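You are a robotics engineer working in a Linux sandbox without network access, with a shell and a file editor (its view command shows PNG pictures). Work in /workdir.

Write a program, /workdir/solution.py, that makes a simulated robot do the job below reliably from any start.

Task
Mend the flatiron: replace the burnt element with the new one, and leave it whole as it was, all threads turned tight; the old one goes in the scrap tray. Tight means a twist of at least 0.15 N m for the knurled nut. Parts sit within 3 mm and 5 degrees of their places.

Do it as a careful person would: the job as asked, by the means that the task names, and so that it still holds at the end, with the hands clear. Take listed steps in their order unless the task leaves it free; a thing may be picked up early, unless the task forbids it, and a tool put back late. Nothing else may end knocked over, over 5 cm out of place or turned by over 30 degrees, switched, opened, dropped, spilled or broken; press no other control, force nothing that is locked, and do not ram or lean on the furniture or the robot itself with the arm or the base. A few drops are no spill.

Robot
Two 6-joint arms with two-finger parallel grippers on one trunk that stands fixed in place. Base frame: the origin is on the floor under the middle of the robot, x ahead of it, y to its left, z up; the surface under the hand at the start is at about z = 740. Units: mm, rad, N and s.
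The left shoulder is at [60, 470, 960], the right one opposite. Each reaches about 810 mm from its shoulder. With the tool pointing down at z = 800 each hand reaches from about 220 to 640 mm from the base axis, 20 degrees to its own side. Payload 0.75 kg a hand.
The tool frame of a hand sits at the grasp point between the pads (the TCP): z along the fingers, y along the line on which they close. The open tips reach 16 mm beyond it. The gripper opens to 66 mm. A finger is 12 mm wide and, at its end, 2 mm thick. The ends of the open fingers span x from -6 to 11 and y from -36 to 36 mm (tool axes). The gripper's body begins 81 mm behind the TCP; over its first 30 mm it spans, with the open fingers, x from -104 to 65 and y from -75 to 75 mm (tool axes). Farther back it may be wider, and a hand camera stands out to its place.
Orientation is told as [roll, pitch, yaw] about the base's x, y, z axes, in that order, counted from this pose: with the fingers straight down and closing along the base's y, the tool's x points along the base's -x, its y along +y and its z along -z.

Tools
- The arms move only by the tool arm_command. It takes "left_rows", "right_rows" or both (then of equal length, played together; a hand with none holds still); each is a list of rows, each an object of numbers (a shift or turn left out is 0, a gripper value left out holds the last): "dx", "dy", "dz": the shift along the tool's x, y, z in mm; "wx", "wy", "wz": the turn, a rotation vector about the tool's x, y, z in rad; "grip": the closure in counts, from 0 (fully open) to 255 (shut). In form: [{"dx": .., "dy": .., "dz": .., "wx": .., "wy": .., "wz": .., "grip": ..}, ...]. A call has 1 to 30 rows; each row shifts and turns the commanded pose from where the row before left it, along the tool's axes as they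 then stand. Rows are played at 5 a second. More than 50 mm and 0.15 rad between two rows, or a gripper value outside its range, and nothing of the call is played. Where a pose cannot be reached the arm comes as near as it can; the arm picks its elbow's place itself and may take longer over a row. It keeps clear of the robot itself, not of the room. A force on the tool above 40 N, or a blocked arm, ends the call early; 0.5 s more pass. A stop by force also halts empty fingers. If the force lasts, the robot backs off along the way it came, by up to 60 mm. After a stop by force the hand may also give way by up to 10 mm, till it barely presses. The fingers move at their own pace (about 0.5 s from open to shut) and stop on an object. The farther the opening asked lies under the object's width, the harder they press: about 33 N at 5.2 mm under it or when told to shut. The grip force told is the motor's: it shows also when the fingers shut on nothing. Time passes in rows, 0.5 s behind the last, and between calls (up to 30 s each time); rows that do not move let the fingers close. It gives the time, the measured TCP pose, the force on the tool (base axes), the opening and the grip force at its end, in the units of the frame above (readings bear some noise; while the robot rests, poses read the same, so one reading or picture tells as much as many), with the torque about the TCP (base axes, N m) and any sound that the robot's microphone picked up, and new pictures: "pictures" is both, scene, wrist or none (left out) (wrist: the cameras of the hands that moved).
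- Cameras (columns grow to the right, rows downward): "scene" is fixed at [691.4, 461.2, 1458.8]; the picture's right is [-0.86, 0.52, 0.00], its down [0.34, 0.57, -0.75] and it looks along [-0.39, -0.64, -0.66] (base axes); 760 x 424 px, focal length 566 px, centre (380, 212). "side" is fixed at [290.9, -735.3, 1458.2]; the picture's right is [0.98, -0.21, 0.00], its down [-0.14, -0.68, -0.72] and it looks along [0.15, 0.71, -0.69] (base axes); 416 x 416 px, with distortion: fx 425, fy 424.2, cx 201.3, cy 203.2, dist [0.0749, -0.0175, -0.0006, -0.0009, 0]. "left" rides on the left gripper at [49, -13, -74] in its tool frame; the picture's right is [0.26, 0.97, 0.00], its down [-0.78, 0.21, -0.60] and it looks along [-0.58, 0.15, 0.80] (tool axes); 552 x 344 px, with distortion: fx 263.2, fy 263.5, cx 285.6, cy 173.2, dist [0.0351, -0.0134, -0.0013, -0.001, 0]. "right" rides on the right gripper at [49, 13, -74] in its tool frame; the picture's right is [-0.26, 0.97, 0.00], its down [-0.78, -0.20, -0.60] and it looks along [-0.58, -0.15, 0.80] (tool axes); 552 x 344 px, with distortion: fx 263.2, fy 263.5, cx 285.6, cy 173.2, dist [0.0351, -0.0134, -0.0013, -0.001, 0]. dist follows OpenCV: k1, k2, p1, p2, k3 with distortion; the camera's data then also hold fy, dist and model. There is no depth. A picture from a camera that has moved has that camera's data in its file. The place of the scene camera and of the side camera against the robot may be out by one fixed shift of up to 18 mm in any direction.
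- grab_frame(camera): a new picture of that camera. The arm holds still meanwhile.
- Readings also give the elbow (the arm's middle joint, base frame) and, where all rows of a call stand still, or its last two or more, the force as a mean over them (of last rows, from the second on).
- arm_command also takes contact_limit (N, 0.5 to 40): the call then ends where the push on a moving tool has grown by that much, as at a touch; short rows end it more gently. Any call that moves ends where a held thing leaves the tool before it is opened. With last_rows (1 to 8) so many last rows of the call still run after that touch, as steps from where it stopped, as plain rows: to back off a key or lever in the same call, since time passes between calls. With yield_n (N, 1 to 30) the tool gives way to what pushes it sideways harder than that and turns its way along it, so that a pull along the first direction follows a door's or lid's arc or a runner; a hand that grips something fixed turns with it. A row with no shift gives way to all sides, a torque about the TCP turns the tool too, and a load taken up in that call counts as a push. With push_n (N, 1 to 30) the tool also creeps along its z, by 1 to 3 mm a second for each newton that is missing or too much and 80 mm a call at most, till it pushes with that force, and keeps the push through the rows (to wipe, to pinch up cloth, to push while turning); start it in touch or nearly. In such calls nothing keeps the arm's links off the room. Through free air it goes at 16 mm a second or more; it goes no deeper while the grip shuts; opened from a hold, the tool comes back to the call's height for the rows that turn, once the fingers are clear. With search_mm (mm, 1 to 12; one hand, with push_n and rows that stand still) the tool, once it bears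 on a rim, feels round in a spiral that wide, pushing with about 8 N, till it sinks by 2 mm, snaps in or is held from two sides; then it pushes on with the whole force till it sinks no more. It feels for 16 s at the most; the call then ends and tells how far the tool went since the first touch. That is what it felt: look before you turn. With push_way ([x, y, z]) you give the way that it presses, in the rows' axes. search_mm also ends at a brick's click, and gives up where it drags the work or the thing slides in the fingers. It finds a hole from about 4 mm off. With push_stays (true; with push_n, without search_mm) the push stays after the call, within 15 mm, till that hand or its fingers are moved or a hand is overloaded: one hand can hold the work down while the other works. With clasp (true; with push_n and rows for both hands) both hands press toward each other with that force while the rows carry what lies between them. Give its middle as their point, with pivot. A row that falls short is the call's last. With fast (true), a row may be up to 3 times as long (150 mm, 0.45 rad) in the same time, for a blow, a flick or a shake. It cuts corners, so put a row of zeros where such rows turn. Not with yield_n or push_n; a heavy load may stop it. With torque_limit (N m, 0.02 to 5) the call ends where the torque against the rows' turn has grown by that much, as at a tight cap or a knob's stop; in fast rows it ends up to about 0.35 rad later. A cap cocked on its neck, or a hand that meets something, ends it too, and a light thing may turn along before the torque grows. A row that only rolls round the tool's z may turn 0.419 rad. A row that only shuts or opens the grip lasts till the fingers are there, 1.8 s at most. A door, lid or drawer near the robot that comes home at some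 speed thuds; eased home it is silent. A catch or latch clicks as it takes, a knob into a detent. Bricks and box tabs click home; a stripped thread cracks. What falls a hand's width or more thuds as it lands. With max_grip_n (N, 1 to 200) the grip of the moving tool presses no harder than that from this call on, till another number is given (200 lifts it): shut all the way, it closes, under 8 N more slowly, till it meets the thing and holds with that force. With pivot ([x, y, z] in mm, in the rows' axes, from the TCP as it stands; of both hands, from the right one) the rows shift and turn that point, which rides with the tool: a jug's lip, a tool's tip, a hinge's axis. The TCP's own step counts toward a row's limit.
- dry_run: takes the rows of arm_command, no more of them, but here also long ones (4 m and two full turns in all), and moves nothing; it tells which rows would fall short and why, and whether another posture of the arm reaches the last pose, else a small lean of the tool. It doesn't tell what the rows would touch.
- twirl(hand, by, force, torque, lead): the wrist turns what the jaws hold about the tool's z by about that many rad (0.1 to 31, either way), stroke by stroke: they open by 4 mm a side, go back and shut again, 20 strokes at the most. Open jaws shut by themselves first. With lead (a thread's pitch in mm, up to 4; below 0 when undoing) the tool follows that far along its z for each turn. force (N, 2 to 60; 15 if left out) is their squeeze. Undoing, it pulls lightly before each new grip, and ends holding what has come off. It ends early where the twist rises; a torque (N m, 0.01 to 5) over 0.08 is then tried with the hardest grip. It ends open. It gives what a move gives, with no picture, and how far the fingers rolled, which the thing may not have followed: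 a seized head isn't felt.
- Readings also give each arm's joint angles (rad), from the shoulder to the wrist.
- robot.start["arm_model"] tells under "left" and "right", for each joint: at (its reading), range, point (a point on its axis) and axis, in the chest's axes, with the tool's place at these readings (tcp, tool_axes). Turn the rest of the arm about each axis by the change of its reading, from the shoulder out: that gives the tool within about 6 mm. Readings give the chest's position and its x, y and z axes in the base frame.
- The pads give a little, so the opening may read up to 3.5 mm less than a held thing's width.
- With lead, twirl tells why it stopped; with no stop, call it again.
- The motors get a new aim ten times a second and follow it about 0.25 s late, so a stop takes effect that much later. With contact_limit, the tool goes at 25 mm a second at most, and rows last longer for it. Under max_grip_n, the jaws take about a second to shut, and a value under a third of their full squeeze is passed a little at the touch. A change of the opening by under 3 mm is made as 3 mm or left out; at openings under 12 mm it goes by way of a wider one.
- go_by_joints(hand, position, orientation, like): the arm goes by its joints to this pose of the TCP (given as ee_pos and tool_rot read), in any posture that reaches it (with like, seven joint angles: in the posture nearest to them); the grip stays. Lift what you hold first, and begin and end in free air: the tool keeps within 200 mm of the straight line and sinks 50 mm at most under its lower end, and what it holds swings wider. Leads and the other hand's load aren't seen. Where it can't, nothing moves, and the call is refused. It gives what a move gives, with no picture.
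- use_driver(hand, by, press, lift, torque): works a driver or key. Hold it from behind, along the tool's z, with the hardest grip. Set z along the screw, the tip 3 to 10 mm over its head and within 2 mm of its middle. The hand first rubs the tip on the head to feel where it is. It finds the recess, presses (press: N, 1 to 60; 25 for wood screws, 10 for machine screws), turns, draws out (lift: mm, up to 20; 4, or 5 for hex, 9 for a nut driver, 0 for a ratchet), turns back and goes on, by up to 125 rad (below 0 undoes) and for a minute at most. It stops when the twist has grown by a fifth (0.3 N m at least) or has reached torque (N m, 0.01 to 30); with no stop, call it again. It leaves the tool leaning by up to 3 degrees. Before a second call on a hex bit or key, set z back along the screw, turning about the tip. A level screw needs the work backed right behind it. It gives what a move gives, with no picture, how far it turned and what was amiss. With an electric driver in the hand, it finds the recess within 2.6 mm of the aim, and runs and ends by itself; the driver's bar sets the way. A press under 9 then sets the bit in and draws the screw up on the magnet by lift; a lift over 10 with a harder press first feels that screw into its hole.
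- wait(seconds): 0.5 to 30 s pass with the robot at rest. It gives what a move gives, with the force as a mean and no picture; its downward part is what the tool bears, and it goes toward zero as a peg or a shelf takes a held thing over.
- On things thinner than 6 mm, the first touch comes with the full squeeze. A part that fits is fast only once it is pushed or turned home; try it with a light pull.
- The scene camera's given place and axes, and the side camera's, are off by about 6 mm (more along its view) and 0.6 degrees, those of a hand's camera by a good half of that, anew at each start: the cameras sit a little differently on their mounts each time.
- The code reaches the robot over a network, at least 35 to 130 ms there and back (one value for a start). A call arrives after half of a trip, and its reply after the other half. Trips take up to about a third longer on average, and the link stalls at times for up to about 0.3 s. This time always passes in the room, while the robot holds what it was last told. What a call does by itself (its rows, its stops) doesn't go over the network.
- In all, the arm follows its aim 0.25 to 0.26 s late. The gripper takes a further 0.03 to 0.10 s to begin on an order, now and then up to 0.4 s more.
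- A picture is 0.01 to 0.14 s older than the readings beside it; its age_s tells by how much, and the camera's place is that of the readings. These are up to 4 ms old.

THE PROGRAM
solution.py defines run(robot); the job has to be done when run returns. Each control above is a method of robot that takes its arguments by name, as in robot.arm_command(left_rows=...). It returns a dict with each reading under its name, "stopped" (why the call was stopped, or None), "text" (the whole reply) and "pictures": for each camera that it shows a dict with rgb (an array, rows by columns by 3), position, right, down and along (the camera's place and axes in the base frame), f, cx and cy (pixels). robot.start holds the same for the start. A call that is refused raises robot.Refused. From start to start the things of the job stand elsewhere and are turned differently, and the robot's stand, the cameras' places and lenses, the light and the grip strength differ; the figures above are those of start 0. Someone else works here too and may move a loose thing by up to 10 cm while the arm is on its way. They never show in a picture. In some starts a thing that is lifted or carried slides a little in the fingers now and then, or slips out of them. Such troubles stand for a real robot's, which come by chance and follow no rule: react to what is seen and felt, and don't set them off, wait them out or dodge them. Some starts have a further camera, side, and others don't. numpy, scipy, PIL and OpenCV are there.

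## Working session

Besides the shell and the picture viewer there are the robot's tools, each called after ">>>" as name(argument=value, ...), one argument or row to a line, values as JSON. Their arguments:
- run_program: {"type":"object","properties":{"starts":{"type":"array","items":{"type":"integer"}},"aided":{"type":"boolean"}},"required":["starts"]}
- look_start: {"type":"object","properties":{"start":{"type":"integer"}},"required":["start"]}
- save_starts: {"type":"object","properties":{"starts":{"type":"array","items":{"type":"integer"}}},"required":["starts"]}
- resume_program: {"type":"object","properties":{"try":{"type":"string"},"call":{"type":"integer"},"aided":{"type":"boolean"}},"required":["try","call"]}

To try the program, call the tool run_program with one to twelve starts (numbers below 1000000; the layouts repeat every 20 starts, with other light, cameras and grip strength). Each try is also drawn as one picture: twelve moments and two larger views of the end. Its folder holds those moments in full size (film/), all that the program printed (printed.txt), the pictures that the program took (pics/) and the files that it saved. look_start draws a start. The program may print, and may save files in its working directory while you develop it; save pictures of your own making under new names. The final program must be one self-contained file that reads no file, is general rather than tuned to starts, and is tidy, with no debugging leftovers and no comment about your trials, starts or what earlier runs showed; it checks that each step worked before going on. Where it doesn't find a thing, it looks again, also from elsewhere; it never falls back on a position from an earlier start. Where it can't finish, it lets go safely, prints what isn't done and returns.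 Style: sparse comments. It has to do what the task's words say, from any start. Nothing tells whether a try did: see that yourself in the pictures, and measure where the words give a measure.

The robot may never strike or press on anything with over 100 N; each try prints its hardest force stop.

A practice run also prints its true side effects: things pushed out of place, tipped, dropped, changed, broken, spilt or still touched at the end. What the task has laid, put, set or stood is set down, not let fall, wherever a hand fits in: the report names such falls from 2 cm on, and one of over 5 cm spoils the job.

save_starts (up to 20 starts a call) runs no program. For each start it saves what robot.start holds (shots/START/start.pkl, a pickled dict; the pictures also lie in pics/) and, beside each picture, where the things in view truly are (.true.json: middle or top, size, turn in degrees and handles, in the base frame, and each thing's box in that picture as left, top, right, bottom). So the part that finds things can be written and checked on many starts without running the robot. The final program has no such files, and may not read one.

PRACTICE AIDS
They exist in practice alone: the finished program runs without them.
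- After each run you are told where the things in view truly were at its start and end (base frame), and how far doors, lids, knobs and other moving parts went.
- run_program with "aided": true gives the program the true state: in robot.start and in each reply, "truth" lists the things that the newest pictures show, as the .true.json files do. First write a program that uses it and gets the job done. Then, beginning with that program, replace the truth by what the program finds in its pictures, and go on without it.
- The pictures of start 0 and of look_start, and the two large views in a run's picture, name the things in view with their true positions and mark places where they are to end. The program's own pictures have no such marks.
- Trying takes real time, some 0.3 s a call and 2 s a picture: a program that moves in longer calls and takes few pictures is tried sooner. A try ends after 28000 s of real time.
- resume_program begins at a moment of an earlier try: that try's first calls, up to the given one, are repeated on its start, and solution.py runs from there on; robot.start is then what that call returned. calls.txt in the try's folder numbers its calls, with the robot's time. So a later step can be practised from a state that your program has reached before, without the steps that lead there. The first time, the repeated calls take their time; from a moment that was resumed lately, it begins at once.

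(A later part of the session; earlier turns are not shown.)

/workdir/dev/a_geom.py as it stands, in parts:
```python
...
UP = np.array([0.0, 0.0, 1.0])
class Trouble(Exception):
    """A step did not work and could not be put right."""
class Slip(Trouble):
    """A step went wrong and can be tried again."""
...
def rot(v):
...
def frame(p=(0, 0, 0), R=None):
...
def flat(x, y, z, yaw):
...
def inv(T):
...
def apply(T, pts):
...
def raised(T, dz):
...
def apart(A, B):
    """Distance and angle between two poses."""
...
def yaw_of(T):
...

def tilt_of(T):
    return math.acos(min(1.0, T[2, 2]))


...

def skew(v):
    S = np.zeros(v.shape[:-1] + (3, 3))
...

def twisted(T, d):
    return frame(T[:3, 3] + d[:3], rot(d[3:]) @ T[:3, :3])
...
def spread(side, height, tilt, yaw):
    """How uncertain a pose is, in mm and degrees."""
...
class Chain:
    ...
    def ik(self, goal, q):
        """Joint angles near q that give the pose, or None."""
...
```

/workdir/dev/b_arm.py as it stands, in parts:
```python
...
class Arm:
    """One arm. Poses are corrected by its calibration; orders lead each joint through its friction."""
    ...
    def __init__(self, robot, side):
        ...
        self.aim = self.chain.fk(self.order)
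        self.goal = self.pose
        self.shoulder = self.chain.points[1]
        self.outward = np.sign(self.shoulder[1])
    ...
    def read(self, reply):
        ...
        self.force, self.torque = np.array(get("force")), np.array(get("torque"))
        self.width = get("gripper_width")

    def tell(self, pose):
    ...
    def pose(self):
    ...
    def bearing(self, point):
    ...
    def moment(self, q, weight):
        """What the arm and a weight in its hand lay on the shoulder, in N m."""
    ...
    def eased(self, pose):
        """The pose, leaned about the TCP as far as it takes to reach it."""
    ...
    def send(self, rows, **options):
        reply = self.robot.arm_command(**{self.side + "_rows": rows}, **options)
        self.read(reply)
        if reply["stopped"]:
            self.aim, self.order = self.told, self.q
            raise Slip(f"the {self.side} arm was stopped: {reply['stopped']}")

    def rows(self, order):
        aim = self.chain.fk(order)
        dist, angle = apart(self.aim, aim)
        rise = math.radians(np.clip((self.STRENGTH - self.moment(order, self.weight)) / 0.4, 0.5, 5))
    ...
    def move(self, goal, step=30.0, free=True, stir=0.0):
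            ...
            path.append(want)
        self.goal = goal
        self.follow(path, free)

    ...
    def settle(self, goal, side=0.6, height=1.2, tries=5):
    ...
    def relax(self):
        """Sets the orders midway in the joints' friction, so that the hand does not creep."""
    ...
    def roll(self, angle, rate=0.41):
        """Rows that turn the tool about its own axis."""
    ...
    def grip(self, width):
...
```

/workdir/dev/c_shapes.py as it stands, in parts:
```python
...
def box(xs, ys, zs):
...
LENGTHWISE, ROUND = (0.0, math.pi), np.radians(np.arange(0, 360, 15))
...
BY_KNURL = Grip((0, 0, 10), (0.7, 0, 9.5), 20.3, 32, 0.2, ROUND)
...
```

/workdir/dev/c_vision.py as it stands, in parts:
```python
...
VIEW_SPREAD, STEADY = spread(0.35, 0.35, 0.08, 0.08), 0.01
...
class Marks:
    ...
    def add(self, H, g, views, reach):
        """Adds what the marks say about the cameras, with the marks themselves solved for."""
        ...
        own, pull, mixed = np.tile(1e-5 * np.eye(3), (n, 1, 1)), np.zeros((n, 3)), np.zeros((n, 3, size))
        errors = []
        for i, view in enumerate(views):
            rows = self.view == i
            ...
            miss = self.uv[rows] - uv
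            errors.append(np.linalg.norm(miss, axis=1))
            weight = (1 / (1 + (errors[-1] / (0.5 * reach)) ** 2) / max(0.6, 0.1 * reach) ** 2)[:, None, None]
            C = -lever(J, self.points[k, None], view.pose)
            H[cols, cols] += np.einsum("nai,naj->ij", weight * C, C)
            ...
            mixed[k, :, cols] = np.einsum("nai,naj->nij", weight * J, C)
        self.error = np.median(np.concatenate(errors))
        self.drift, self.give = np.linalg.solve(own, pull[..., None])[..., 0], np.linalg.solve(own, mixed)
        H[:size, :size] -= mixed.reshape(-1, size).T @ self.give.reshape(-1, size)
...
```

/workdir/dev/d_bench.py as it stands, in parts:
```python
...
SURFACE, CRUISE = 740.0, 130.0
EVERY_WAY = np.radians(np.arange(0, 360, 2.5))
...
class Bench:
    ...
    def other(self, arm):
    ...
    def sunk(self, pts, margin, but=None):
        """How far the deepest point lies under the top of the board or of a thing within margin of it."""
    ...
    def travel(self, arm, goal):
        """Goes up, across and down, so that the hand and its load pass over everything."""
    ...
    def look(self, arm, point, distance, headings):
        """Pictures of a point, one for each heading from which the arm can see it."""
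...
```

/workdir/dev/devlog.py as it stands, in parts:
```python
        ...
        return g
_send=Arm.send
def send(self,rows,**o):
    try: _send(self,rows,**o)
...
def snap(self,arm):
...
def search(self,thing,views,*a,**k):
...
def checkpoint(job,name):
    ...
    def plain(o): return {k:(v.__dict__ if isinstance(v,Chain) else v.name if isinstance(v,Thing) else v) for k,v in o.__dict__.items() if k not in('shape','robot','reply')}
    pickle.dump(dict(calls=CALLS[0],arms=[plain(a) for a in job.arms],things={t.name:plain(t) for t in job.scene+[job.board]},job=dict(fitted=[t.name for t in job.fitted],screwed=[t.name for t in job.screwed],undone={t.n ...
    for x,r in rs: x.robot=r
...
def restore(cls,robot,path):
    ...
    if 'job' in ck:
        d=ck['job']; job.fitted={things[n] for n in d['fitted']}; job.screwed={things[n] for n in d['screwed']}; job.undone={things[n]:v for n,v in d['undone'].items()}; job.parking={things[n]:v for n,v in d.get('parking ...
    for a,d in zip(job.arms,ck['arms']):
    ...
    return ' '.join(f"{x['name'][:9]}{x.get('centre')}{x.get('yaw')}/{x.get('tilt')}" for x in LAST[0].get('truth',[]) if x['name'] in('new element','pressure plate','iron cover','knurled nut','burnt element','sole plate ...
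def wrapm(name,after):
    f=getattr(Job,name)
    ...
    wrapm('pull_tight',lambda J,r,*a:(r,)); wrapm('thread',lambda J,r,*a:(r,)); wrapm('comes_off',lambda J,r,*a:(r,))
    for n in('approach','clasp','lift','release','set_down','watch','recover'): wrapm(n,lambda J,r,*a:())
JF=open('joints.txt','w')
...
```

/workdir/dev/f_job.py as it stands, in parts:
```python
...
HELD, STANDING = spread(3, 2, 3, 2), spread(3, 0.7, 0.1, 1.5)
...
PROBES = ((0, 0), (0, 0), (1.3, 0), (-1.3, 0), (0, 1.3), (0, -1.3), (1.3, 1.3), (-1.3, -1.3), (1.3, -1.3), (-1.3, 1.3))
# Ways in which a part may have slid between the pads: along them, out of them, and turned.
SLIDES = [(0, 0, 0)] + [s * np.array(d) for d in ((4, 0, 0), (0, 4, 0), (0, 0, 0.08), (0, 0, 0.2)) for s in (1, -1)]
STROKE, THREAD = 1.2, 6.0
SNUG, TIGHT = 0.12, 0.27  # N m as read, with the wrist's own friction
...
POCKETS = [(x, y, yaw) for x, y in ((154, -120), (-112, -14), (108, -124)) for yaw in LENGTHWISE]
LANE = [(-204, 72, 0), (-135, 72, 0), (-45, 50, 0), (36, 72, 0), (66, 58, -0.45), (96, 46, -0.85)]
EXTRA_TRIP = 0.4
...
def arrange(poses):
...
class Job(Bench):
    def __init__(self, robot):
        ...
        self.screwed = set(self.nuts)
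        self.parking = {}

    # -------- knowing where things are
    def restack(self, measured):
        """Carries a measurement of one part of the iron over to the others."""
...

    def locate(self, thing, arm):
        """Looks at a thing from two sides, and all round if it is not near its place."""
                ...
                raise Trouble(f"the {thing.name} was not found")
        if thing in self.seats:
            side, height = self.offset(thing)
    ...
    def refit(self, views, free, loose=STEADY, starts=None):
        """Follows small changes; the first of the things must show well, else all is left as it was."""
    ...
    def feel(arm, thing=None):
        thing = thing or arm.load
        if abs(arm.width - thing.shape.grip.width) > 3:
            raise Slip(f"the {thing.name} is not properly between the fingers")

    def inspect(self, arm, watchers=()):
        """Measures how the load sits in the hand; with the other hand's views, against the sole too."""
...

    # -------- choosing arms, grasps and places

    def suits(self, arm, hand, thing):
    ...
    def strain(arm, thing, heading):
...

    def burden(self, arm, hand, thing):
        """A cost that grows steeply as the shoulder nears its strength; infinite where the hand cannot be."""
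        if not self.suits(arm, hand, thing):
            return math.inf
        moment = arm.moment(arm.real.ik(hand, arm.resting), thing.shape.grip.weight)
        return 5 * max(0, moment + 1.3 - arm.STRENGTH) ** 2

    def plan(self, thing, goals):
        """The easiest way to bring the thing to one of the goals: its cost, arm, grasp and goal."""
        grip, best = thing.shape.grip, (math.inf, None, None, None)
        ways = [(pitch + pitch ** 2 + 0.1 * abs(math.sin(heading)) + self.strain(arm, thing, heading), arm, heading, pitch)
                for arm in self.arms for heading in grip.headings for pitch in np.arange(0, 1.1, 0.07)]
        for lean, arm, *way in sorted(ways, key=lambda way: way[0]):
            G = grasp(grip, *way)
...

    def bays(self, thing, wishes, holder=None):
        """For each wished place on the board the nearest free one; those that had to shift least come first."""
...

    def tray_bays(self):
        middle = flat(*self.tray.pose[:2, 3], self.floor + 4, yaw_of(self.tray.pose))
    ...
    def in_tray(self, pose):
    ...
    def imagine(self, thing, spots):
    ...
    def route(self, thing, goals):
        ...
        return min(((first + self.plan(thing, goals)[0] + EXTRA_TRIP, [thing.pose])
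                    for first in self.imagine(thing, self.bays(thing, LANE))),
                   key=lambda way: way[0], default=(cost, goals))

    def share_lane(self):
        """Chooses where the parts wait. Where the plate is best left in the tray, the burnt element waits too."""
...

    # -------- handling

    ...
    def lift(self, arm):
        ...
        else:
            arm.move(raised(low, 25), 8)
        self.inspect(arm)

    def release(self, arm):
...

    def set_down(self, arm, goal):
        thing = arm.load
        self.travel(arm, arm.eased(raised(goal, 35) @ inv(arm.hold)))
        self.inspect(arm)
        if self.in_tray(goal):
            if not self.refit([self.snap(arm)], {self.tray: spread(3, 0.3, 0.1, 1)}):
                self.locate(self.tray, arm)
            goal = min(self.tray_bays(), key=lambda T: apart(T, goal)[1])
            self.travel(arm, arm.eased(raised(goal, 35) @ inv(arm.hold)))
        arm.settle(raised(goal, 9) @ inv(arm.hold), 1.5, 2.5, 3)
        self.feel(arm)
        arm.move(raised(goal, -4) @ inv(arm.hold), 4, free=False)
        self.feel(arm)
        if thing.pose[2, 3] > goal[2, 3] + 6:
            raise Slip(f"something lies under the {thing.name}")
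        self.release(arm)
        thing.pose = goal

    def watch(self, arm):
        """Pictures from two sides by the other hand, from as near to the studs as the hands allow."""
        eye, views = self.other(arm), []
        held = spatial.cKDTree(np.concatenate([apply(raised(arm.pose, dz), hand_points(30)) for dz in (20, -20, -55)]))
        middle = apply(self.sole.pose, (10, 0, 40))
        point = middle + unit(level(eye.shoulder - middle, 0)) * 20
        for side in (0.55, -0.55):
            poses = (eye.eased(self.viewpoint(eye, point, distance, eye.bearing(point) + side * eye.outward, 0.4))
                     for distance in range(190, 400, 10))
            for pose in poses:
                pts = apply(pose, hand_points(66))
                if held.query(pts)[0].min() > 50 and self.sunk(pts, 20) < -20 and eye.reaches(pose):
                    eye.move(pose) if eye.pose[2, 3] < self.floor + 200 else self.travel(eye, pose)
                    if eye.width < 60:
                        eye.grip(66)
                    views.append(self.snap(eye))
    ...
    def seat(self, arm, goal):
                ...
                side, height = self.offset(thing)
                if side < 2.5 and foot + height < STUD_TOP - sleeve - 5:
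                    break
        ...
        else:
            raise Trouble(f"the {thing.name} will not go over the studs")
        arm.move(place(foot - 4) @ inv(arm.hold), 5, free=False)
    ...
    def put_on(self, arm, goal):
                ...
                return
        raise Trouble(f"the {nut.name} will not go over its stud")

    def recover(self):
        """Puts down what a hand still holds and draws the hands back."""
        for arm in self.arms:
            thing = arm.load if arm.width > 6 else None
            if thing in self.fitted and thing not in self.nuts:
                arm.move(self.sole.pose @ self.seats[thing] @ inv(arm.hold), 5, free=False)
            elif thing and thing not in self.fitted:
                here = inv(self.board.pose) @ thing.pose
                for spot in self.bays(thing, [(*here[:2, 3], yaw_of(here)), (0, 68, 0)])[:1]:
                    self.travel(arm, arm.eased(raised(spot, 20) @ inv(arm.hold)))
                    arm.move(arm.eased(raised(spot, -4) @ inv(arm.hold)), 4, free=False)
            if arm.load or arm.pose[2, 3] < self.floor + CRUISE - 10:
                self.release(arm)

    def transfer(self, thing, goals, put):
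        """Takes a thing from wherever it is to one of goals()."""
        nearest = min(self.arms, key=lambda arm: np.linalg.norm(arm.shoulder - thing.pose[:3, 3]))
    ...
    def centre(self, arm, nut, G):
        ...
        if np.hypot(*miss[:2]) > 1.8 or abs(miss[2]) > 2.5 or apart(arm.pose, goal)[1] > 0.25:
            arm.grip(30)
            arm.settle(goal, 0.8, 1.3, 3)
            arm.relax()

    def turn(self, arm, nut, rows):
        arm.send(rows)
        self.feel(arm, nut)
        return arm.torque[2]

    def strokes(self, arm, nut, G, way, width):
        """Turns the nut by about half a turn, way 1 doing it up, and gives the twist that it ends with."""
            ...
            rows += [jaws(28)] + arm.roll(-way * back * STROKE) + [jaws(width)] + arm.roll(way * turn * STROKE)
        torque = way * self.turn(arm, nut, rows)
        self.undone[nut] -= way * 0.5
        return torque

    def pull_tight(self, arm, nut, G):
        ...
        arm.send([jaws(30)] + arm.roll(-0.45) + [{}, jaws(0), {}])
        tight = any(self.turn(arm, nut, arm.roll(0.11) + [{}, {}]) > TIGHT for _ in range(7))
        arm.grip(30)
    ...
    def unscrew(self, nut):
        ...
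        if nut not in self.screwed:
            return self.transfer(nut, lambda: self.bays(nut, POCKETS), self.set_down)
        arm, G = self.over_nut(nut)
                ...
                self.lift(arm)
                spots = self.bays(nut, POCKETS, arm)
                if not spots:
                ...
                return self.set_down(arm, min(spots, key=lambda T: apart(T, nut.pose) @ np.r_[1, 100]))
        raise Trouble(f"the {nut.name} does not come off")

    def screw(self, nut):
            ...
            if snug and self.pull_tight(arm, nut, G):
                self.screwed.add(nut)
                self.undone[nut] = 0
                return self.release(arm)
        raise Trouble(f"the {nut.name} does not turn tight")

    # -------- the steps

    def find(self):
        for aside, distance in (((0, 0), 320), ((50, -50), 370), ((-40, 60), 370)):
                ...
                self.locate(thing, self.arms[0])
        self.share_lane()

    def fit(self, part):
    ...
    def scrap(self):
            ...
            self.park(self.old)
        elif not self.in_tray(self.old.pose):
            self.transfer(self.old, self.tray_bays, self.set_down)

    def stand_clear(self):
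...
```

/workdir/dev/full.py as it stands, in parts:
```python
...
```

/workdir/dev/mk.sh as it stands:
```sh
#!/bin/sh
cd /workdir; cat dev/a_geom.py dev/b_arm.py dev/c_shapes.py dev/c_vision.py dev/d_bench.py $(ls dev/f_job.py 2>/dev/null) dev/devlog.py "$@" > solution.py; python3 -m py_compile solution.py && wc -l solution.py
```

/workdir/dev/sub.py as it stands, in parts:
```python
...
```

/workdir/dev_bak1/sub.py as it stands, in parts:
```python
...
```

```bash
cd /workdir; rm -rf dev_bak2; cp -r dev dev_bak2; cat > tmp/p1.py <<'E'
exec(open('dev/sub.py').read())
sub('b_arm.py',
'''        self.goal = self.pose
''','',
'''        self.goal = goal
''','',
'''        self.width = get("gripper_width")
''','''        self.width, self.squeeze = get("gripper_width"), get("grip_force")
''',
'''        self.read(reply)
        if reply["stopped"]:
            self.aim, self.order = self.told, self.q
''','''        self.read(reply)
        if reply["stopped"]:
            self.aim, self.order = self.told, self.q
        if self.load and self.width < self.load.shape.grip.width - 6:
            thing, self.load = self.load, None
            raise Slip(f"the {thing.name} slipped out of the fingers")
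        if reply["stopped"]:
''')
sub('devlog.py','''_send=Arm.send
''','''_send=Arm.send; Arm.goal=np.eye(4); _move=Arm.move
def move(s,goal,*a,**k): s.goal=goal; _move(s,goal,*a,**k)
Arm.move=move
''',"parking={t.name:v for t,v in job.parking.items()})","parking={t.name:v for t,v in job.parking.items()},scrapped=job.scrapped)",
"job.parking={things[n]:v for n,v in d.get('parking',{}).items()}","job.parking={things[n]:v for n,v in d.get('parking',{}).items()}; job.scrapped=d.get('scrapped',False)",
"'watch','recover')","'watch','recover','share_lane')")
sub('f_job.py',
('# Ways in which a part may have slid','STROKE, THREAD'),
'''# How far a part may have sunk and swung between the pads.
SLIDES = list(itertools.product((0, 4, 8), (0, 0.07, -0.07, 0.15, -0.15)))
''',
'''        self.parking = {}
''','''        self.parking, self.scrapped = {}, False
''',
('    def locate(self','        if thing in self.seats:'),
'''    def hunt(self, thing, arm):
        """Looks at a thing's place from two sides, then from all round, then over the whole board."""
        small = thing in self.nuts
        yaws = [yaw_of(self.sole.pose)] if small else EVERY_WAY
        last, views = self.sole.pose if thing.pose is None else thing.pose, []
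        point, feet = np.r_[last[:2, 3], self.floor + 25], self.floor + np.r_[0, 10, 22, -11, 45]
        if thing.pose is not None:
            views += self.look(arm, point, 170 if small else 220, arm.bearing(point) + arm.outward * np.r_[0.6, -0.6])
            if views and self.search(thing, views, point, 110, [last[2, 3]], yaws):
                return True
        seek = partial(self.search, thing, views, room=spread(5, 8, 8, 4))
        for points, turns in (([point], (-0.7, 0, 0.7)),
                              (apply(self.board.pose, box((-200, 0, 200), (-70, 90), (0,))), (0,))):
            for hand in (arm, self.other(arm)):
                for spot in points:
                    views += self.look(hand, spot, 300, hand.bearing(spot) + np.array(turns))
            if seek(np.mean(points, 0), 200 if small and len(points) == 1 else 330, feet, yaws):
                return True
            fallen = ((90, yaw_of(last) + np.arange(-0.7, 0.71, 0.07)), (140, EVERY_WAY[::2]))
            if not small and any(seek(point, radius, [self.floor], ways, finder=leaning) for radius, ways in fallen):
                return True
        return False

    def locate(self, thing, arm):
        if not self.hunt(thing, arm):
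            raise Trouble(f"the {thing.name} was not found")
''',
'''        if abs(arm.width - thing.shape.grip.width) > 3:
''','''        if abs(arm.width - thing.shape.grip.width) > 3 or arm.squeeze < 3:
''',
('    def inspect(self','    # -------- choosing arms'),
'''    def gauge(self, arm, watchers=()):
        """Measures how the load sits in the hand; with the other hand's views, against the sole too."""
        self.feel(arm)
        thing, views = arm.load, [self.snap(arm), *watchers]
        pivot = arm.pose @ frame(apply(arm.hold, thing.shape.grip.point))
        starts = [raised(pivot @ frame(R=rot((0, swing, 0))) @ inv(pivot) @ thing.pose, -sunk) for sunk, swing in SLIDES]
        room = spread(1.5, 0.7, 1, 0.01) if thing in self.nuts else HELD
        free = {thing: room, self.sole: STANDING} if watchers else {thing: room}
        seen = self.refit(views, free, [STEADY] + [3] * len(watchers), starts)
        arm.hold = inv(arm.pose) @ thing.pose
        self.restack(self.sole)
        return seen

    def inspect(self, arm, watchers=()):
        if not self.gauge(arm, watchers):
            raise Slip(f"the {arm.load.name} has shifted in the hand")

''',
('    def burden(self','    def plan(self'),
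'''    def burden(self, arm, hand, thing):
        """A cost for a straight elbow and for a shoulder near its strength; infinite where the hand cannot be."""
        if not self.suits(arm, hand, thing):
            return math.inf
        q = arm.real.ik(hand, arm.resting)
        return max(0, 0.95 - q[2]) + 5 * max(0, arm.moment(q, thing.shape.grip.weight) + 1.3 - arm.STRENGTH) ** 2

''',
('    def bays(self','    def tray_bays'),
'''    def free(self, thing, spot, margin):
        pts = apply(spot, thing.shape.footprint + UP)
        return (np.abs(apply(inv(self.board.pose), pts)[:, :2]) < (306, 146)).all() and self.sunk(pts, margin, thing) < 0

    def bays(self, thing, holder=None):
        """The free places nearest to those set aside for such things; those that had to shift least come first."""
        spots, wishes = {}, POCKETS if thing in self.nuts else LANE
        for dx, dy in sorted(itertools.product(range(-150, 151, 6), repeat=2), key=np.linalg.norm):
            for k, (x, y, yaw) in enumerate(wishes):
                T = self.board.pose @ flat(x + dx, y + dy, 0, yaw)
                if (k not in spots and self.free(thing, T, 9)
                        and (holder is None or self.suits(holder, T @ inv(holder.hold), thing))):
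                    spots[k] = T
            if len(spots) == len(wishes) or (spots and math.hypot(dx, dy) > 40):
                break
        return list(spots.values())

''',
'self.imagine(thing, self.bays(thing, LANE))','self.imagine(thing, self.bays(thing))',
('    def share_lane(self','    # -------- handling'),
'''    def last_trip(self):
        """The cost of scrapping the burnt element late, which it takes where the plate waits in the tray."""
        if not self.in_tray(self.plate.pose):
            return 0
        before = {part: part.pose for part in (self.cover, self.plate, self.new)}
        arrange({part: self.sole.pose @ self.seats[part] for part in before})
        cost = self.route(self.old, self.tray_bays())[0] + EXTRA_TRIP
        arrange(before)
        return cost

    def allot(self, parts, limit):
        """The least cost, under the limit, of laying the parts aside, and the places for that."""
        if not parts:
            return self.last_trip(), {}
        part, best = parts[0], (math.inf, {})
        if part is self.old and not self.in_tray(self.plate.pose):
            spots = self.tray_bays()
        else:
            spots = self.bays(part) + self.tray_bays() * (part is self.plate)
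        for cost in self.imagine(part, spots):
            rest, places = self.allot(parts[1:], limit - cost) if cost < limit else best
            if cost + rest < limit:
                limit = cost + rest
                best = limit, {part: part.pose, **places}
        return best

    def share_lane(self, first):
        """Chooses where this part and those under it wait."""
        parts = [self.cover, self.plate, self.old]
        self.parking.update(self.allot(parts[parts.index(first):], math.inf)[1])

    def places(self, part):
        """Where a part is to wait; the choice is made anew if that place can no longer be used."""
        spot = self.parking[part]
        if not ((self.in_tray(spot) or self.free(part, spot, 4)) and self.plan(part, [spot])[1]):
            self.share_lane(part)
        return self.tray_bays() if self.in_tray(self.parking[part]) else [self.parking[part]]

''',
'''            arm.move(raised(low, 25), 8)
        self.inspect(arm)
''','''            arm.move(raised(low, 25), 8)
        self.gauge(arm)
''',
('    def set_down(self','    def watch(self'),
'''    def set_down(self, arm, goal):
        thing = arm.load
        over = lambda height: arm.eased(raised(goal, height) @ inv(arm.hold))
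        self.travel(arm, over(35))
        if self.in_tray(goal):
            if not self.refit([self.snap(arm)], {self.tray: spread(3, 0.3, 0.1, 1)}):
                self.locate(self.tray, arm)
            goal = min(self.tray_bays(), key=lambda T: apart(T, goal)[1])
            self.travel(arm, over(35))
        self.gauge(arm)
        arm.settle(over(9), 1.5, 2.5, 3)
        arm.move(over(-4), 4, free=False)
        self.feel(arm)
        if thing.pose[2, 3] > goal[2, 3] + 10:
            raise Slip(f"something lies under the {thing.name}")
        self.release(arm)
        thing.pose = goal
        if not self.refit([self.snap(arm)], {thing: spread(2, 0.3, 0.1, 1)}):
            self.locate(thing, arm)
        if apart(thing.pose, goal)[0] > 15:
            raise Slip(f"the {thing.name} does not lie where it was put")

    def put_aside(self, arm):
        """Sets the load down where this hand can take it again."""
        thing, spot = arm.load, self.parking.get(arm.load)
        cost = lambda T: self.burden(arm, T @ inv(arm.hold), thing) + apart(T, thing.pose) @ np.r_[0.002, 0.2]
        if spot is None or cost(spot) == math.inf:
            spot = min(self.bays(thing, arm), key=cost, default=spot)
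        if spot is None:
            raise Trouble(f"there is no room for the {thing.name} within reach")
        self.set_down(arm, spot)

''',
'if side < 2.5 and foot','if side < 4.5 and foot',
'raise Trouble(f"the {thing.name} will not go over the studs")','raise Slip(f"the {thing.name} will not go over the studs")',
'raise Trouble(f"the {nut.name} will not go over its stud")','raise Slip(f"the {nut.name} will not go over its stud")',
('    def recover(self','    def transfer(self'),
'''    def recover(self):
        """Puts down what a hand still holds and draws the hands back."""
        for arm in self.arms:
            for _ in range(3):
                with contextlib.suppress(Slip):
                    if arm.load:
                        arm.send([{}, {}])
                        if arm.load not in self.fitted:
                            self.put_aside(arm)
                        elif arm.load not in self.nuts:
                            arm.move(self.sole.pose @ self.seats[arm.load] @ inv(arm.hold), 5, free=False)
                    break
            if arm.load or arm.pose[2, 3] < self.floor + CRUISE - 10:
                self.release(arm)

''',
('''        tight = any(self.turn''','''        arm.grip(30)
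        arm.settle(self.nut_place(nut) @ G, 0.8, 1.3, 3)
        arm.relax()
        return tight'''),
'''        twists, tight = [0.0], False
        while not tight and len(twists) < 8 and arm.width > BY_KNURL.width - 2:
            arm.send(arm.roll(0.11) + [{}, {}])
            twists.append(arm.torque[2])
            tight = twists[-1] > TIGHT or min(twists[-2:]) > TIGHT - 0.04
''',
('    def turn(self','    def strokes'),'',
'''        torque = way * self.turn(arm, nut, rows)
        self.undone[nut] -= way * 0.5
        return torque
''','''        arm.send(rows)
        self.feel(arm, nut)
        self.undone[nut] -= way * 0.5
        return way * arm.torque[2]
''',
'lambda: self.bays(nut, POCKETS), self.set_down)','partial(self.bays, nut), self.set_down)',
('                spots = self.bays(nut, POCKETS, arm)','        raise Trouble(f"the {nut.name} does not come off")'),
'''                return self.put_aside(arm)
''',
'''        self.share_lane()
''','''        self.share_lane(self.cover)
        if not self.parking:
            raise Trouble("there is no room for the parts within reach")
        self.parking[self.new] = self.new.pose
''',
'''        elif not self.in_tray(self.old.pose):
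            self.transfer(self.old, self.tray_bays, self.set_down)
''','''        elif not self.scrapped:
            self.transfer(self.old, self.tray_bays, self.set_down)
            self.scrapped = True
''')
E
python3 tmp/p1.py; dev/mk.sh dev/full.py; cat tmp/plan.py
```

```text
1744 solution.py
exec(open('/workdir/dev/h.py').read())
def setup(st,bx,by):
    J=Job(FakeRobot(st)); J.board.pose=flat(bx,by,752,-math.pi/2); J.sole.pose=J.board.pose@CHOCKS; J.restack(J.sole)
    J.new.pose=J.board.pose@frame((-215,-60,10)); J.tray.pose=J.board.pose@flat(243,0,0,math.pi/2); return J
def go(J,t,goals,fit=False):
    c,arm,G,goal=J.plan(t,goals)
    if arm is None: print('   ',t.name,'NONE',len(goals)); return False
    M=[arm.moment(arm.real.ik(T@G,arm.resting),t.shape.grip.weight) for T in(t.pose,goal)]
    print(f'    {t.name[:8]:8} {c:.2f} {arm.side[0]} pitch {math.degrees(math.acos(-G[2,2])):.0f} M {M[0]:.1f} {M[1]:.1f} to',pose6(inv(J.board.pose)@goal)[[0,1,5]].round())
    t.pose=goal; (J.fitted.add if fit else J.fitted.discard)(t); return True
if __name__=='__main__':
  for st,bx,by in ((0,420,-100),(1,420,0),(5,520,0),(7,420,50),(9,470,0),(12,520,-100),(15,470,-50)):
    if sys.argv[1:] and str(st) not in sys.argv[1:]: continue
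    J=setup(st,bx,by); t0=time.time(); J.share_lane(); print(st,bx,by,f'{time.time()-t0:.0f}s')
    for n,w in zip(J.nuts,(POCKETS[4],POCKETS[2])): n.pose=J.board.pose@flat(w[0],w[1],0,0); J.fitted.discard(n)
    go(J,J.cover,J.places(J.cover)) and go(J,J.plate,J.places(J.plate)) and go(J,J.old,J.places(J.old) if J.in_tray(J.plate.pose) else J.tray_bays()) and go(J,J.new,[J.sole.pose@J.seats[J.new]],1) and go(J,J.plate,[J.sole.pose@J.seats[J.plate]],1) and go(J,J.cover,[J.sole.pose@J.seats[J.cover]],1) and all(J.in_tray(J.old.pose) or go(J,J.old,J.route(J.old,J.tray_bays())[1]) for _ in range(2))
```

```bash
cd /workdir; cat > tmp/p2.py <<'E'
exec(open('dev/sub.py').read())
sub('f_job.py',
('            spot = min(self.bays(thing, arm), key=cost, default=spot)','        self.set_down(arm, spot)'),
'''            below = raised(thing.pose, self.sunk(apply(thing.pose, thing.shape.footprint), 0, thing))
            spot = min(self.bays(thing, arm), key=cost, default=below)
''',
'''                self.screwed.add(nut)
                self.undone[nut] = 0
                return self.release(arm)
''','''                self.screwed.add(nut)
                self.release(arm)
                if self.undone[nut] > 2.5:
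                    self.unscrew(nut)
                    raise Slip(f"the {nut.name} bound before it was down")
                self.undone[nut] = 0
                return
''')
E
python3 tmp/p2.py; python3 - <<'E'
s=open('/workdir/tmp/plan.py').read()
s=s.replace('J.share_lane()','J.share_lane(J.cover)').replace("M {M[0]:.1f} {M[1]:.1f} to'","M {M[0]:.1f} {M[1]:.1f} j3 {Q[0]:.2f} {Q[1]:.2f} to'").replace("    print(f'    {t.name[:8]:8}","    Q=[arm.real.ik(T@G,arm.resting)[2] for T in(t.pose,goal)]\n    print(f'    {t.name[:8]:8}")
s+="\n    for n in J.nuts: go(J,n,[J.sole.pose@J.seats[n]@flat(0,0,0,y) for y in ROUND[::3]],1)\n"
open('/workdir/tmp/plan.py','w').write(s)
E
(OMP_NUM_THREADS=1 python3 tmp/plan.py 0 1 5 7 > tmp/o0 2>&1 & OMP_NUM_THREADS=1 python3 tmp/plan.py 9 12 15 > tmp/o1 2>&1; wait); cat tmp/o0 tmp/o1
```

```text
0 420 -100 76s
    cover    2.17 l pitch 52 M 11.3 10.8 j3 1.20 1.31 to [-135.   72.    0.]
    pressure 0.05 r pitch 0 M 10.0 10.8 j3 1.62 1.44 to [ 90.  46. -49.]
    burnt el 0.05 r pitch 0 M 8.5 7.5 j3 1.45 1.75 to [243.  10. -90.]
    new elem 0.56 l pitch 20 M 6.8 10.1 j3 1.99 0.94 to [ 24. -60.   0.]
    pressure 0.05 r pitch 0 M 10.8 10.0 j3 1.44 1.62 to [ 24. -60.   0.]
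    cover    2.17 l pitch 52 M 10.8 11.3 j3 1.31 1.20 to [ 24. -60.   0.]
    front nu 0.09 r pitch 0 M 6.1 6.8 j3 2.09 1.87 to [102. -60.   0.]
    rear nut 0.28 r pitch 8 M 10.0 8.5 j3 0.92 1.43 to [-53. -60.   0.]
1 420 0 71s
    cover    0.22 l pitch 8 M 11.0 10.4 j3 0.95 1.16 to [-135.   72.    0.]
    pressure 0.68 r pitch 24 M 10.9 11.1 j3 1.57 1.56 to [ 90.  46. -49.]
    burnt el 0.14 r pitch 4 M 9.8 8.0 j3 0.97 1.62 to [243.  10. -90.]
    new elem 0.05 l pitch 0 M 6.4 9.5 j3 2.02 1.08 to [ 24. -60.   0.]
    pressure 0.68 r pitch 24 M 11.1 10.9 j3 1.56 1.57 to [ 24. -60.   0.]
    cover    0.23 l pitch 8 M 10.4 11.0 j3 1.16 0.95 to [ 24. -60.   0.]
    front nu 0.10 r pitch 0 M 7.5 8.1 j3 1.74 1.52 to [102. -60.   0.]
    rear nut 0.06 l pitch 0 M 8.6 8.8 j3 1.40 1.29 to [-53. -60.   0.]
5 520 0 77s
    cover    1.44 l pitch 40 M 11.2 11.1 j3 1.10 1.04 to [-198.   72.    0.]
    pressure 6.40 r pitch 36 M 12.1 10.1 j3 1.32 1.83 to [243.  10. -90.]
    burnt el 0.93 r pitch 28 M 10.1 10.5 j3 1.00 0.82 to [ 90.  46. -49.]
    new elem 0.39 l pitch 12 M 7.4 10.0 j3 1.80 0.92 to [ 24. -60.   0.]
    pressure 6.39 r pitch 36 M 10.1 12.1 j3 1.83 1.32 to [ 24. -60.   0.]
    cover    1.44 l pitch 40 M 11.1 11.2 j3 1.04 1.10 to [ 24. -60.   0.]
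    burnt el 0.93 r pitch 28 M 10.5 8.6 j3 0.82 1.55 to [243.  10. -90.]
    front nu 0.10 r pitch 0 M 8.6 9.4 j3 1.43 1.09 to [102. -60.   0.]
    rear nut 0.21 l pitch 4 M 9.9 9.8 j3 0.92 0.92 to [-53. -60.  45.]
7 420 50 35s
    cover    0.68 r pitch 24 M 10.3 11.1 j3 1.30 1.09 to [ 54.  52. -26.]
    pressure 0.56 l pitch 20 M 11.1 10.3 j3 1.49 1.63 to [-204.   72.    0.]
    burnt el 0.45 r pitch 16 M 10.0 8.2 j3 0.97 1.61 to [243.  10. -90.]
    new elem 0.05 l pitch 0 M 5.9 8.8 j3 2.13 1.35 to [ 24. -60.   0.]
    pressure 0.57 l pitch 20 M 10.3 11.1 j3 1.63 1.49 to [ 24. -60.   0.]
    cover    0.68 r pitch 24 M 11.1 10.3 j3 1.09 1.30 to [ 24. -60.   0.]
    front nu 0.10 r pitch 0 M 8.2 8.8 j3 1.53 1.28 to [102. -60.   0.]
    rear nut 0.06 l pitch 0 M 8.0 8.1 j3 1.59 1.52 to [-53. -60.   0.]
9 470 0 91s
    cover    0.58 l pitch 20 M 11.1 11.0 j3 1.00 1.02 to [-135.   72.    0.]
    pressure 2.61 r pitch 32 M 11.4 11.6 j3 1.49 1.50 to [ 90.  46. -49.]
    burnt el 0.34 r pitch 12 M 10.0 8.4 j3 0.93 1.53 to [243.  10. -90.]
    new elem 0.15 l pitch 4 M 7.0 9.9 j3 1.87 0.93 to [ 24. -60.   0.]
    pressure 2.61 r pitch 32 M 11.6 11.4 j3 1.50 1.49 to [ 24. -60.   0.]
    cover    0.58 l pitch 20 M 11.0 11.1 j3 1.02 1.00 to [ 24. -60.   0.]
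    front nu 0.10 r pitch 0 M 8.0 8.7 j3 1.60 1.33 to [102. -60.   0.]
    rear nut 0.06 l pitch 0 M 9.3 9.4 j3 1.18 1.08 to [-53. -60.   0.]
12 520 -100 108s
    cover    0.46 r pitch 16 M 9.8 11.1 j3 1.40 0.98 to [ 54.  52. -26.]
    pressure 0.45 r pitch 16 M 11.1 9.9 j3 1.44 1.75 to [243.  10. -90.]
    burnt el 1.20 l pitch 32 M 10.6 10.0 j3 0.72 1.05 to [-204.   72.    0.]
    new elem 1.19 l pitch 32 M 7.9 10.6 j3 1.77 0.72 to [ 24. -60.   0.]
    pressure 0.44 r pitch 16 M 9.9 11.1 j3 1.75 1.44 to [ 24. -60.   0.]
    cover    0.46 r pitch 16 M 11.1 9.8 j3 0.98 1.40 to [ 24. -60.   0.]
    burnt el 1.39 l pitch 36 M 9.4 10.7 j3 1.34 0.72 to [-45.  50.   0.]
    burnt el 1.13 r pitch 28 M 10.7 8.6 j3 0.69 1.49 to [243.  10. -90.]
    front nu 0.10 r pitch 0 M 7.4 8.2 j3 1.77 1.48 to [102. -60.   0.]
    rear nut 0.79 l pitch 24 M 10.0 10.2 j3 1.00 0.87 to [-53. -60.   0.]
15 470 -50 75s
    cover    1.60 l pitch 44 M 11.2 11.1 j3 1.16 1.12 to [-135.   72.    0.]
    pressure 0.82 r pitch 28 M 10.7 11.1 j3 1.62 1.59 to [ 90.  46. -49.]
    burnt el 0.06 r pitch 0 M 9.8 8.6 j3 0.97 1.42 to [243.  10. -90.]
    new elem 0.44 l pitch 16 M 7.1 10.0 j3 1.90 0.95 to [ 24. -60.   0.]
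    pressure 0.81 r pitch 28 M 11.1 10.7 j3 1.59 1.62 to [ 24. -60.   0.]
    cover    1.60 l pitch 44 M 11.1 11.2 j3 1.12 1.16 to [ 24. -60.   0.]
    front nu 0.10 r pitch 0 M 7.3 8.1 j3 1.79 1.53 to [102. -60.   0.]
    rear nut 0.23 l pitch 8 M 9.6 9.7 j3 1.07 1.00 to [-53. -60.  45.]
```

```bash
cd /workdir; dev/mk.sh dev/full.py; python3 -m pyflakes solution.py 2>&1 | head -5; cat > tmp/lint.py <<'E'
import ast,sys,builtins,re
s=open(sys.argv[1]).read(); t=ast.parse(s)
defs=set(dir(builtins))
for n in ast.walk(t):
    if isinstance(n,(ast.FunctionDef,ast.ClassDef)): defs.add(n.name)
    if isinstance(n,ast.arg): defs.add(n.arg)
    if isinstance(n,ast.Name) and isinstance(n.ctx,ast.Store): defs.add(n.id)
    if isinstance(n,ast.alias): defs.add((n.asname or n.name).split('.')[0])
    if isinstance(n,ast.ExceptHandler) and n.name: defs.add(n.name)
print('undefined',{n.id for n in ast.walk(t) if isinstance(n,ast.Name) and n.id not in defs})
attrs={n.name for n in ast.walk(t) if isinstance(n,ast.FunctionDef)}|{n.attr for n in ast.walk(t) if isinstance(n,ast.Attribute) and isinstance(n.ctx,ast.Store)}|defs
print('attrs',{n.attr for n in ast.walk(t) if isinstance(n,ast.Attribute) and isinstance(n.value,ast.Name) and n.value.id in('self','arm','eye','job','thing') and n.attr not in attrs})
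names={n.name for n in ast.walk(t) if isinstance(n,(ast.FunctionDef,ast.ClassDef))}|{x.id for n in t.body if isinstance(n,ast.Assign) for x in ast.walk(n) if isinstance(x,ast.Name) and isinstance(x.ctx,ast.Store)}|{n.attr for n in ast.walk(t) if isinstance(n,ast.Attribute) and isinstance(n.ctx,ast.Store)}
print('once',[n for n in names if len(re.findall(r'\b'+n+r'\b',s))<2])
print('long',[i+1 for i,l in enumerate(s.split('\n')) if len(l)>120])
E
cat > dev/final.sh <<'E'
#!/bin/sh
cd /workdir; cat dev/a_geom.py dev/b_arm.py dev/c_shapes.py dev/c_vision.py dev/d_bench.py dev/f_job.py dev/g_run.py > ${1:-solution.py}; python3 tmp/lint.py ${1:-solution.py}; wc -l ${1:-solution.py}
E
chmod +x dev/final.sh; dev/final.sh tmp/final.py; grep -n "def hunt" -A32 dev/f_job.py | tail -14
```

```text
1747 solution.py
python3.13: No module named pyflakes
undefined set()
attrs set()
once ['run', 'skew', 'error', 'tilt_of']
long [1172, 1209, 1222]
1666 tmp/final.py
77-            if not small and any(seek(point, radius, [self.floor], ways, finder=leaning) for radius, ways in fallen):
78-                return True
79-        return False
80-
81-    def locate(self, thing, arm):
82-        if not self.hunt(thing, arm):
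83-            raise Trouble(f"the {thing.name} was not found")
84-        if thing in self.seats:
85-            side, height = self.offset(thing)
86-            (self.fitted.add if side < 7 and height < 10 else self.fitted.discard)(thing)
87-            self.restack(thing)
88-
89-    def refit(self, views, free, loose=STEADY, starts=None):
90-        """Follows small changes; the first of the things must show well, else all is left as it was."""
```

```bash
cd /workdir; sed -n '1172p;1209p;1222p' tmp/final.py; cat > tmp/p3.py <<'E'
exec(open('dev/sub.py').read())
sub('a_geom.py',('def tilt_of','def wrap'),'',('def skew','def twisted'),'')
sub('c_vision.py','''        errors = []
''','','''            errors.append(np.linalg.norm(miss, axis=1))
            weight = (1 / (1 + (errors[-1] / (0.5 * reach)) ** 2) / max(0.6, 0.1 * reach) ** 2)[:, None, None]
''','''            error = np.linalg.norm(miss, axis=1)
            weight = (1 / (1 + (error / (0.5 * reach)) ** 2) / max(0.6, 0.1 * reach) ** 2)[:, None, None]
''','''        self.error = np.median(np.concatenate(errors))
''','')
sub('f_job.py','''[raised(pivot @ frame(R=rot((0, swing, 0))) @ inv(pivot) @ thing.pose, -sunk) for sunk, swing in SLIDES]''',
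'''[raised(pivot @ frame(R=rot((0, swing, 0))) @ inv(pivot) @ thing.pose, -dz) for dz, swing in SLIDES]''',
'''        ways = [(pitch + pitch ** 2 + 0.1 * abs(math.sin(heading)) + self.strain(arm, thing, heading), arm, heading, pitch)
                for arm in self.arms for heading in grip.headings for pitch in np.arange(0, 1.1, 0.07)]
''','''        ways = [(pitch + pitch ** 2 + 0.1 * abs(math.sin(turn)) + self.strain(arm, thing, turn), arm, turn, pitch)
                for arm in self.arms for turn in grip.headings for pitch in np.arange(0, 1.1, 0.07)]
''','''        return (np.abs(apply(inv(self.board.pose), pts)[:, :2]) < (306, 146)).all() and self.sunk(pts, margin, thing) < 0
''','''        on_board = (np.abs(apply(inv(self.board.pose), pts)[:, :2]) < (315 - margin, 155 - margin)).all()
        return on_board and self.sunk(pts, margin, thing) < 0
''')
E
python3 tmp/p3.py; dev/final.sh tmp/final.py; grep -n "tilt_of\|skew\|\.error\b" dev/devlog.py dev/h.py; dev/mk.sh dev/full.py
```

```text
        starts = [raised(pivot @ frame(R=rot((0, swing, 0))) @ inv(pivot) @ thing.pose, -sunk) for sunk, swing in SLIDES]
        ways = [(pitch + pitch ** 2 + 0.1 * abs(math.sin(heading)) + self.strain(arm, thing, heading), arm, heading, pitch)
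        return (np.abs(apply(inv(self.board.pose), pts)[:, :2]) < (306, 146)).all() and self.sunk(pts, margin, thing) < 0
undefined set()
attrs set()
once ['run']
long []
1655 tmp/final.py
1736 solution.py
```

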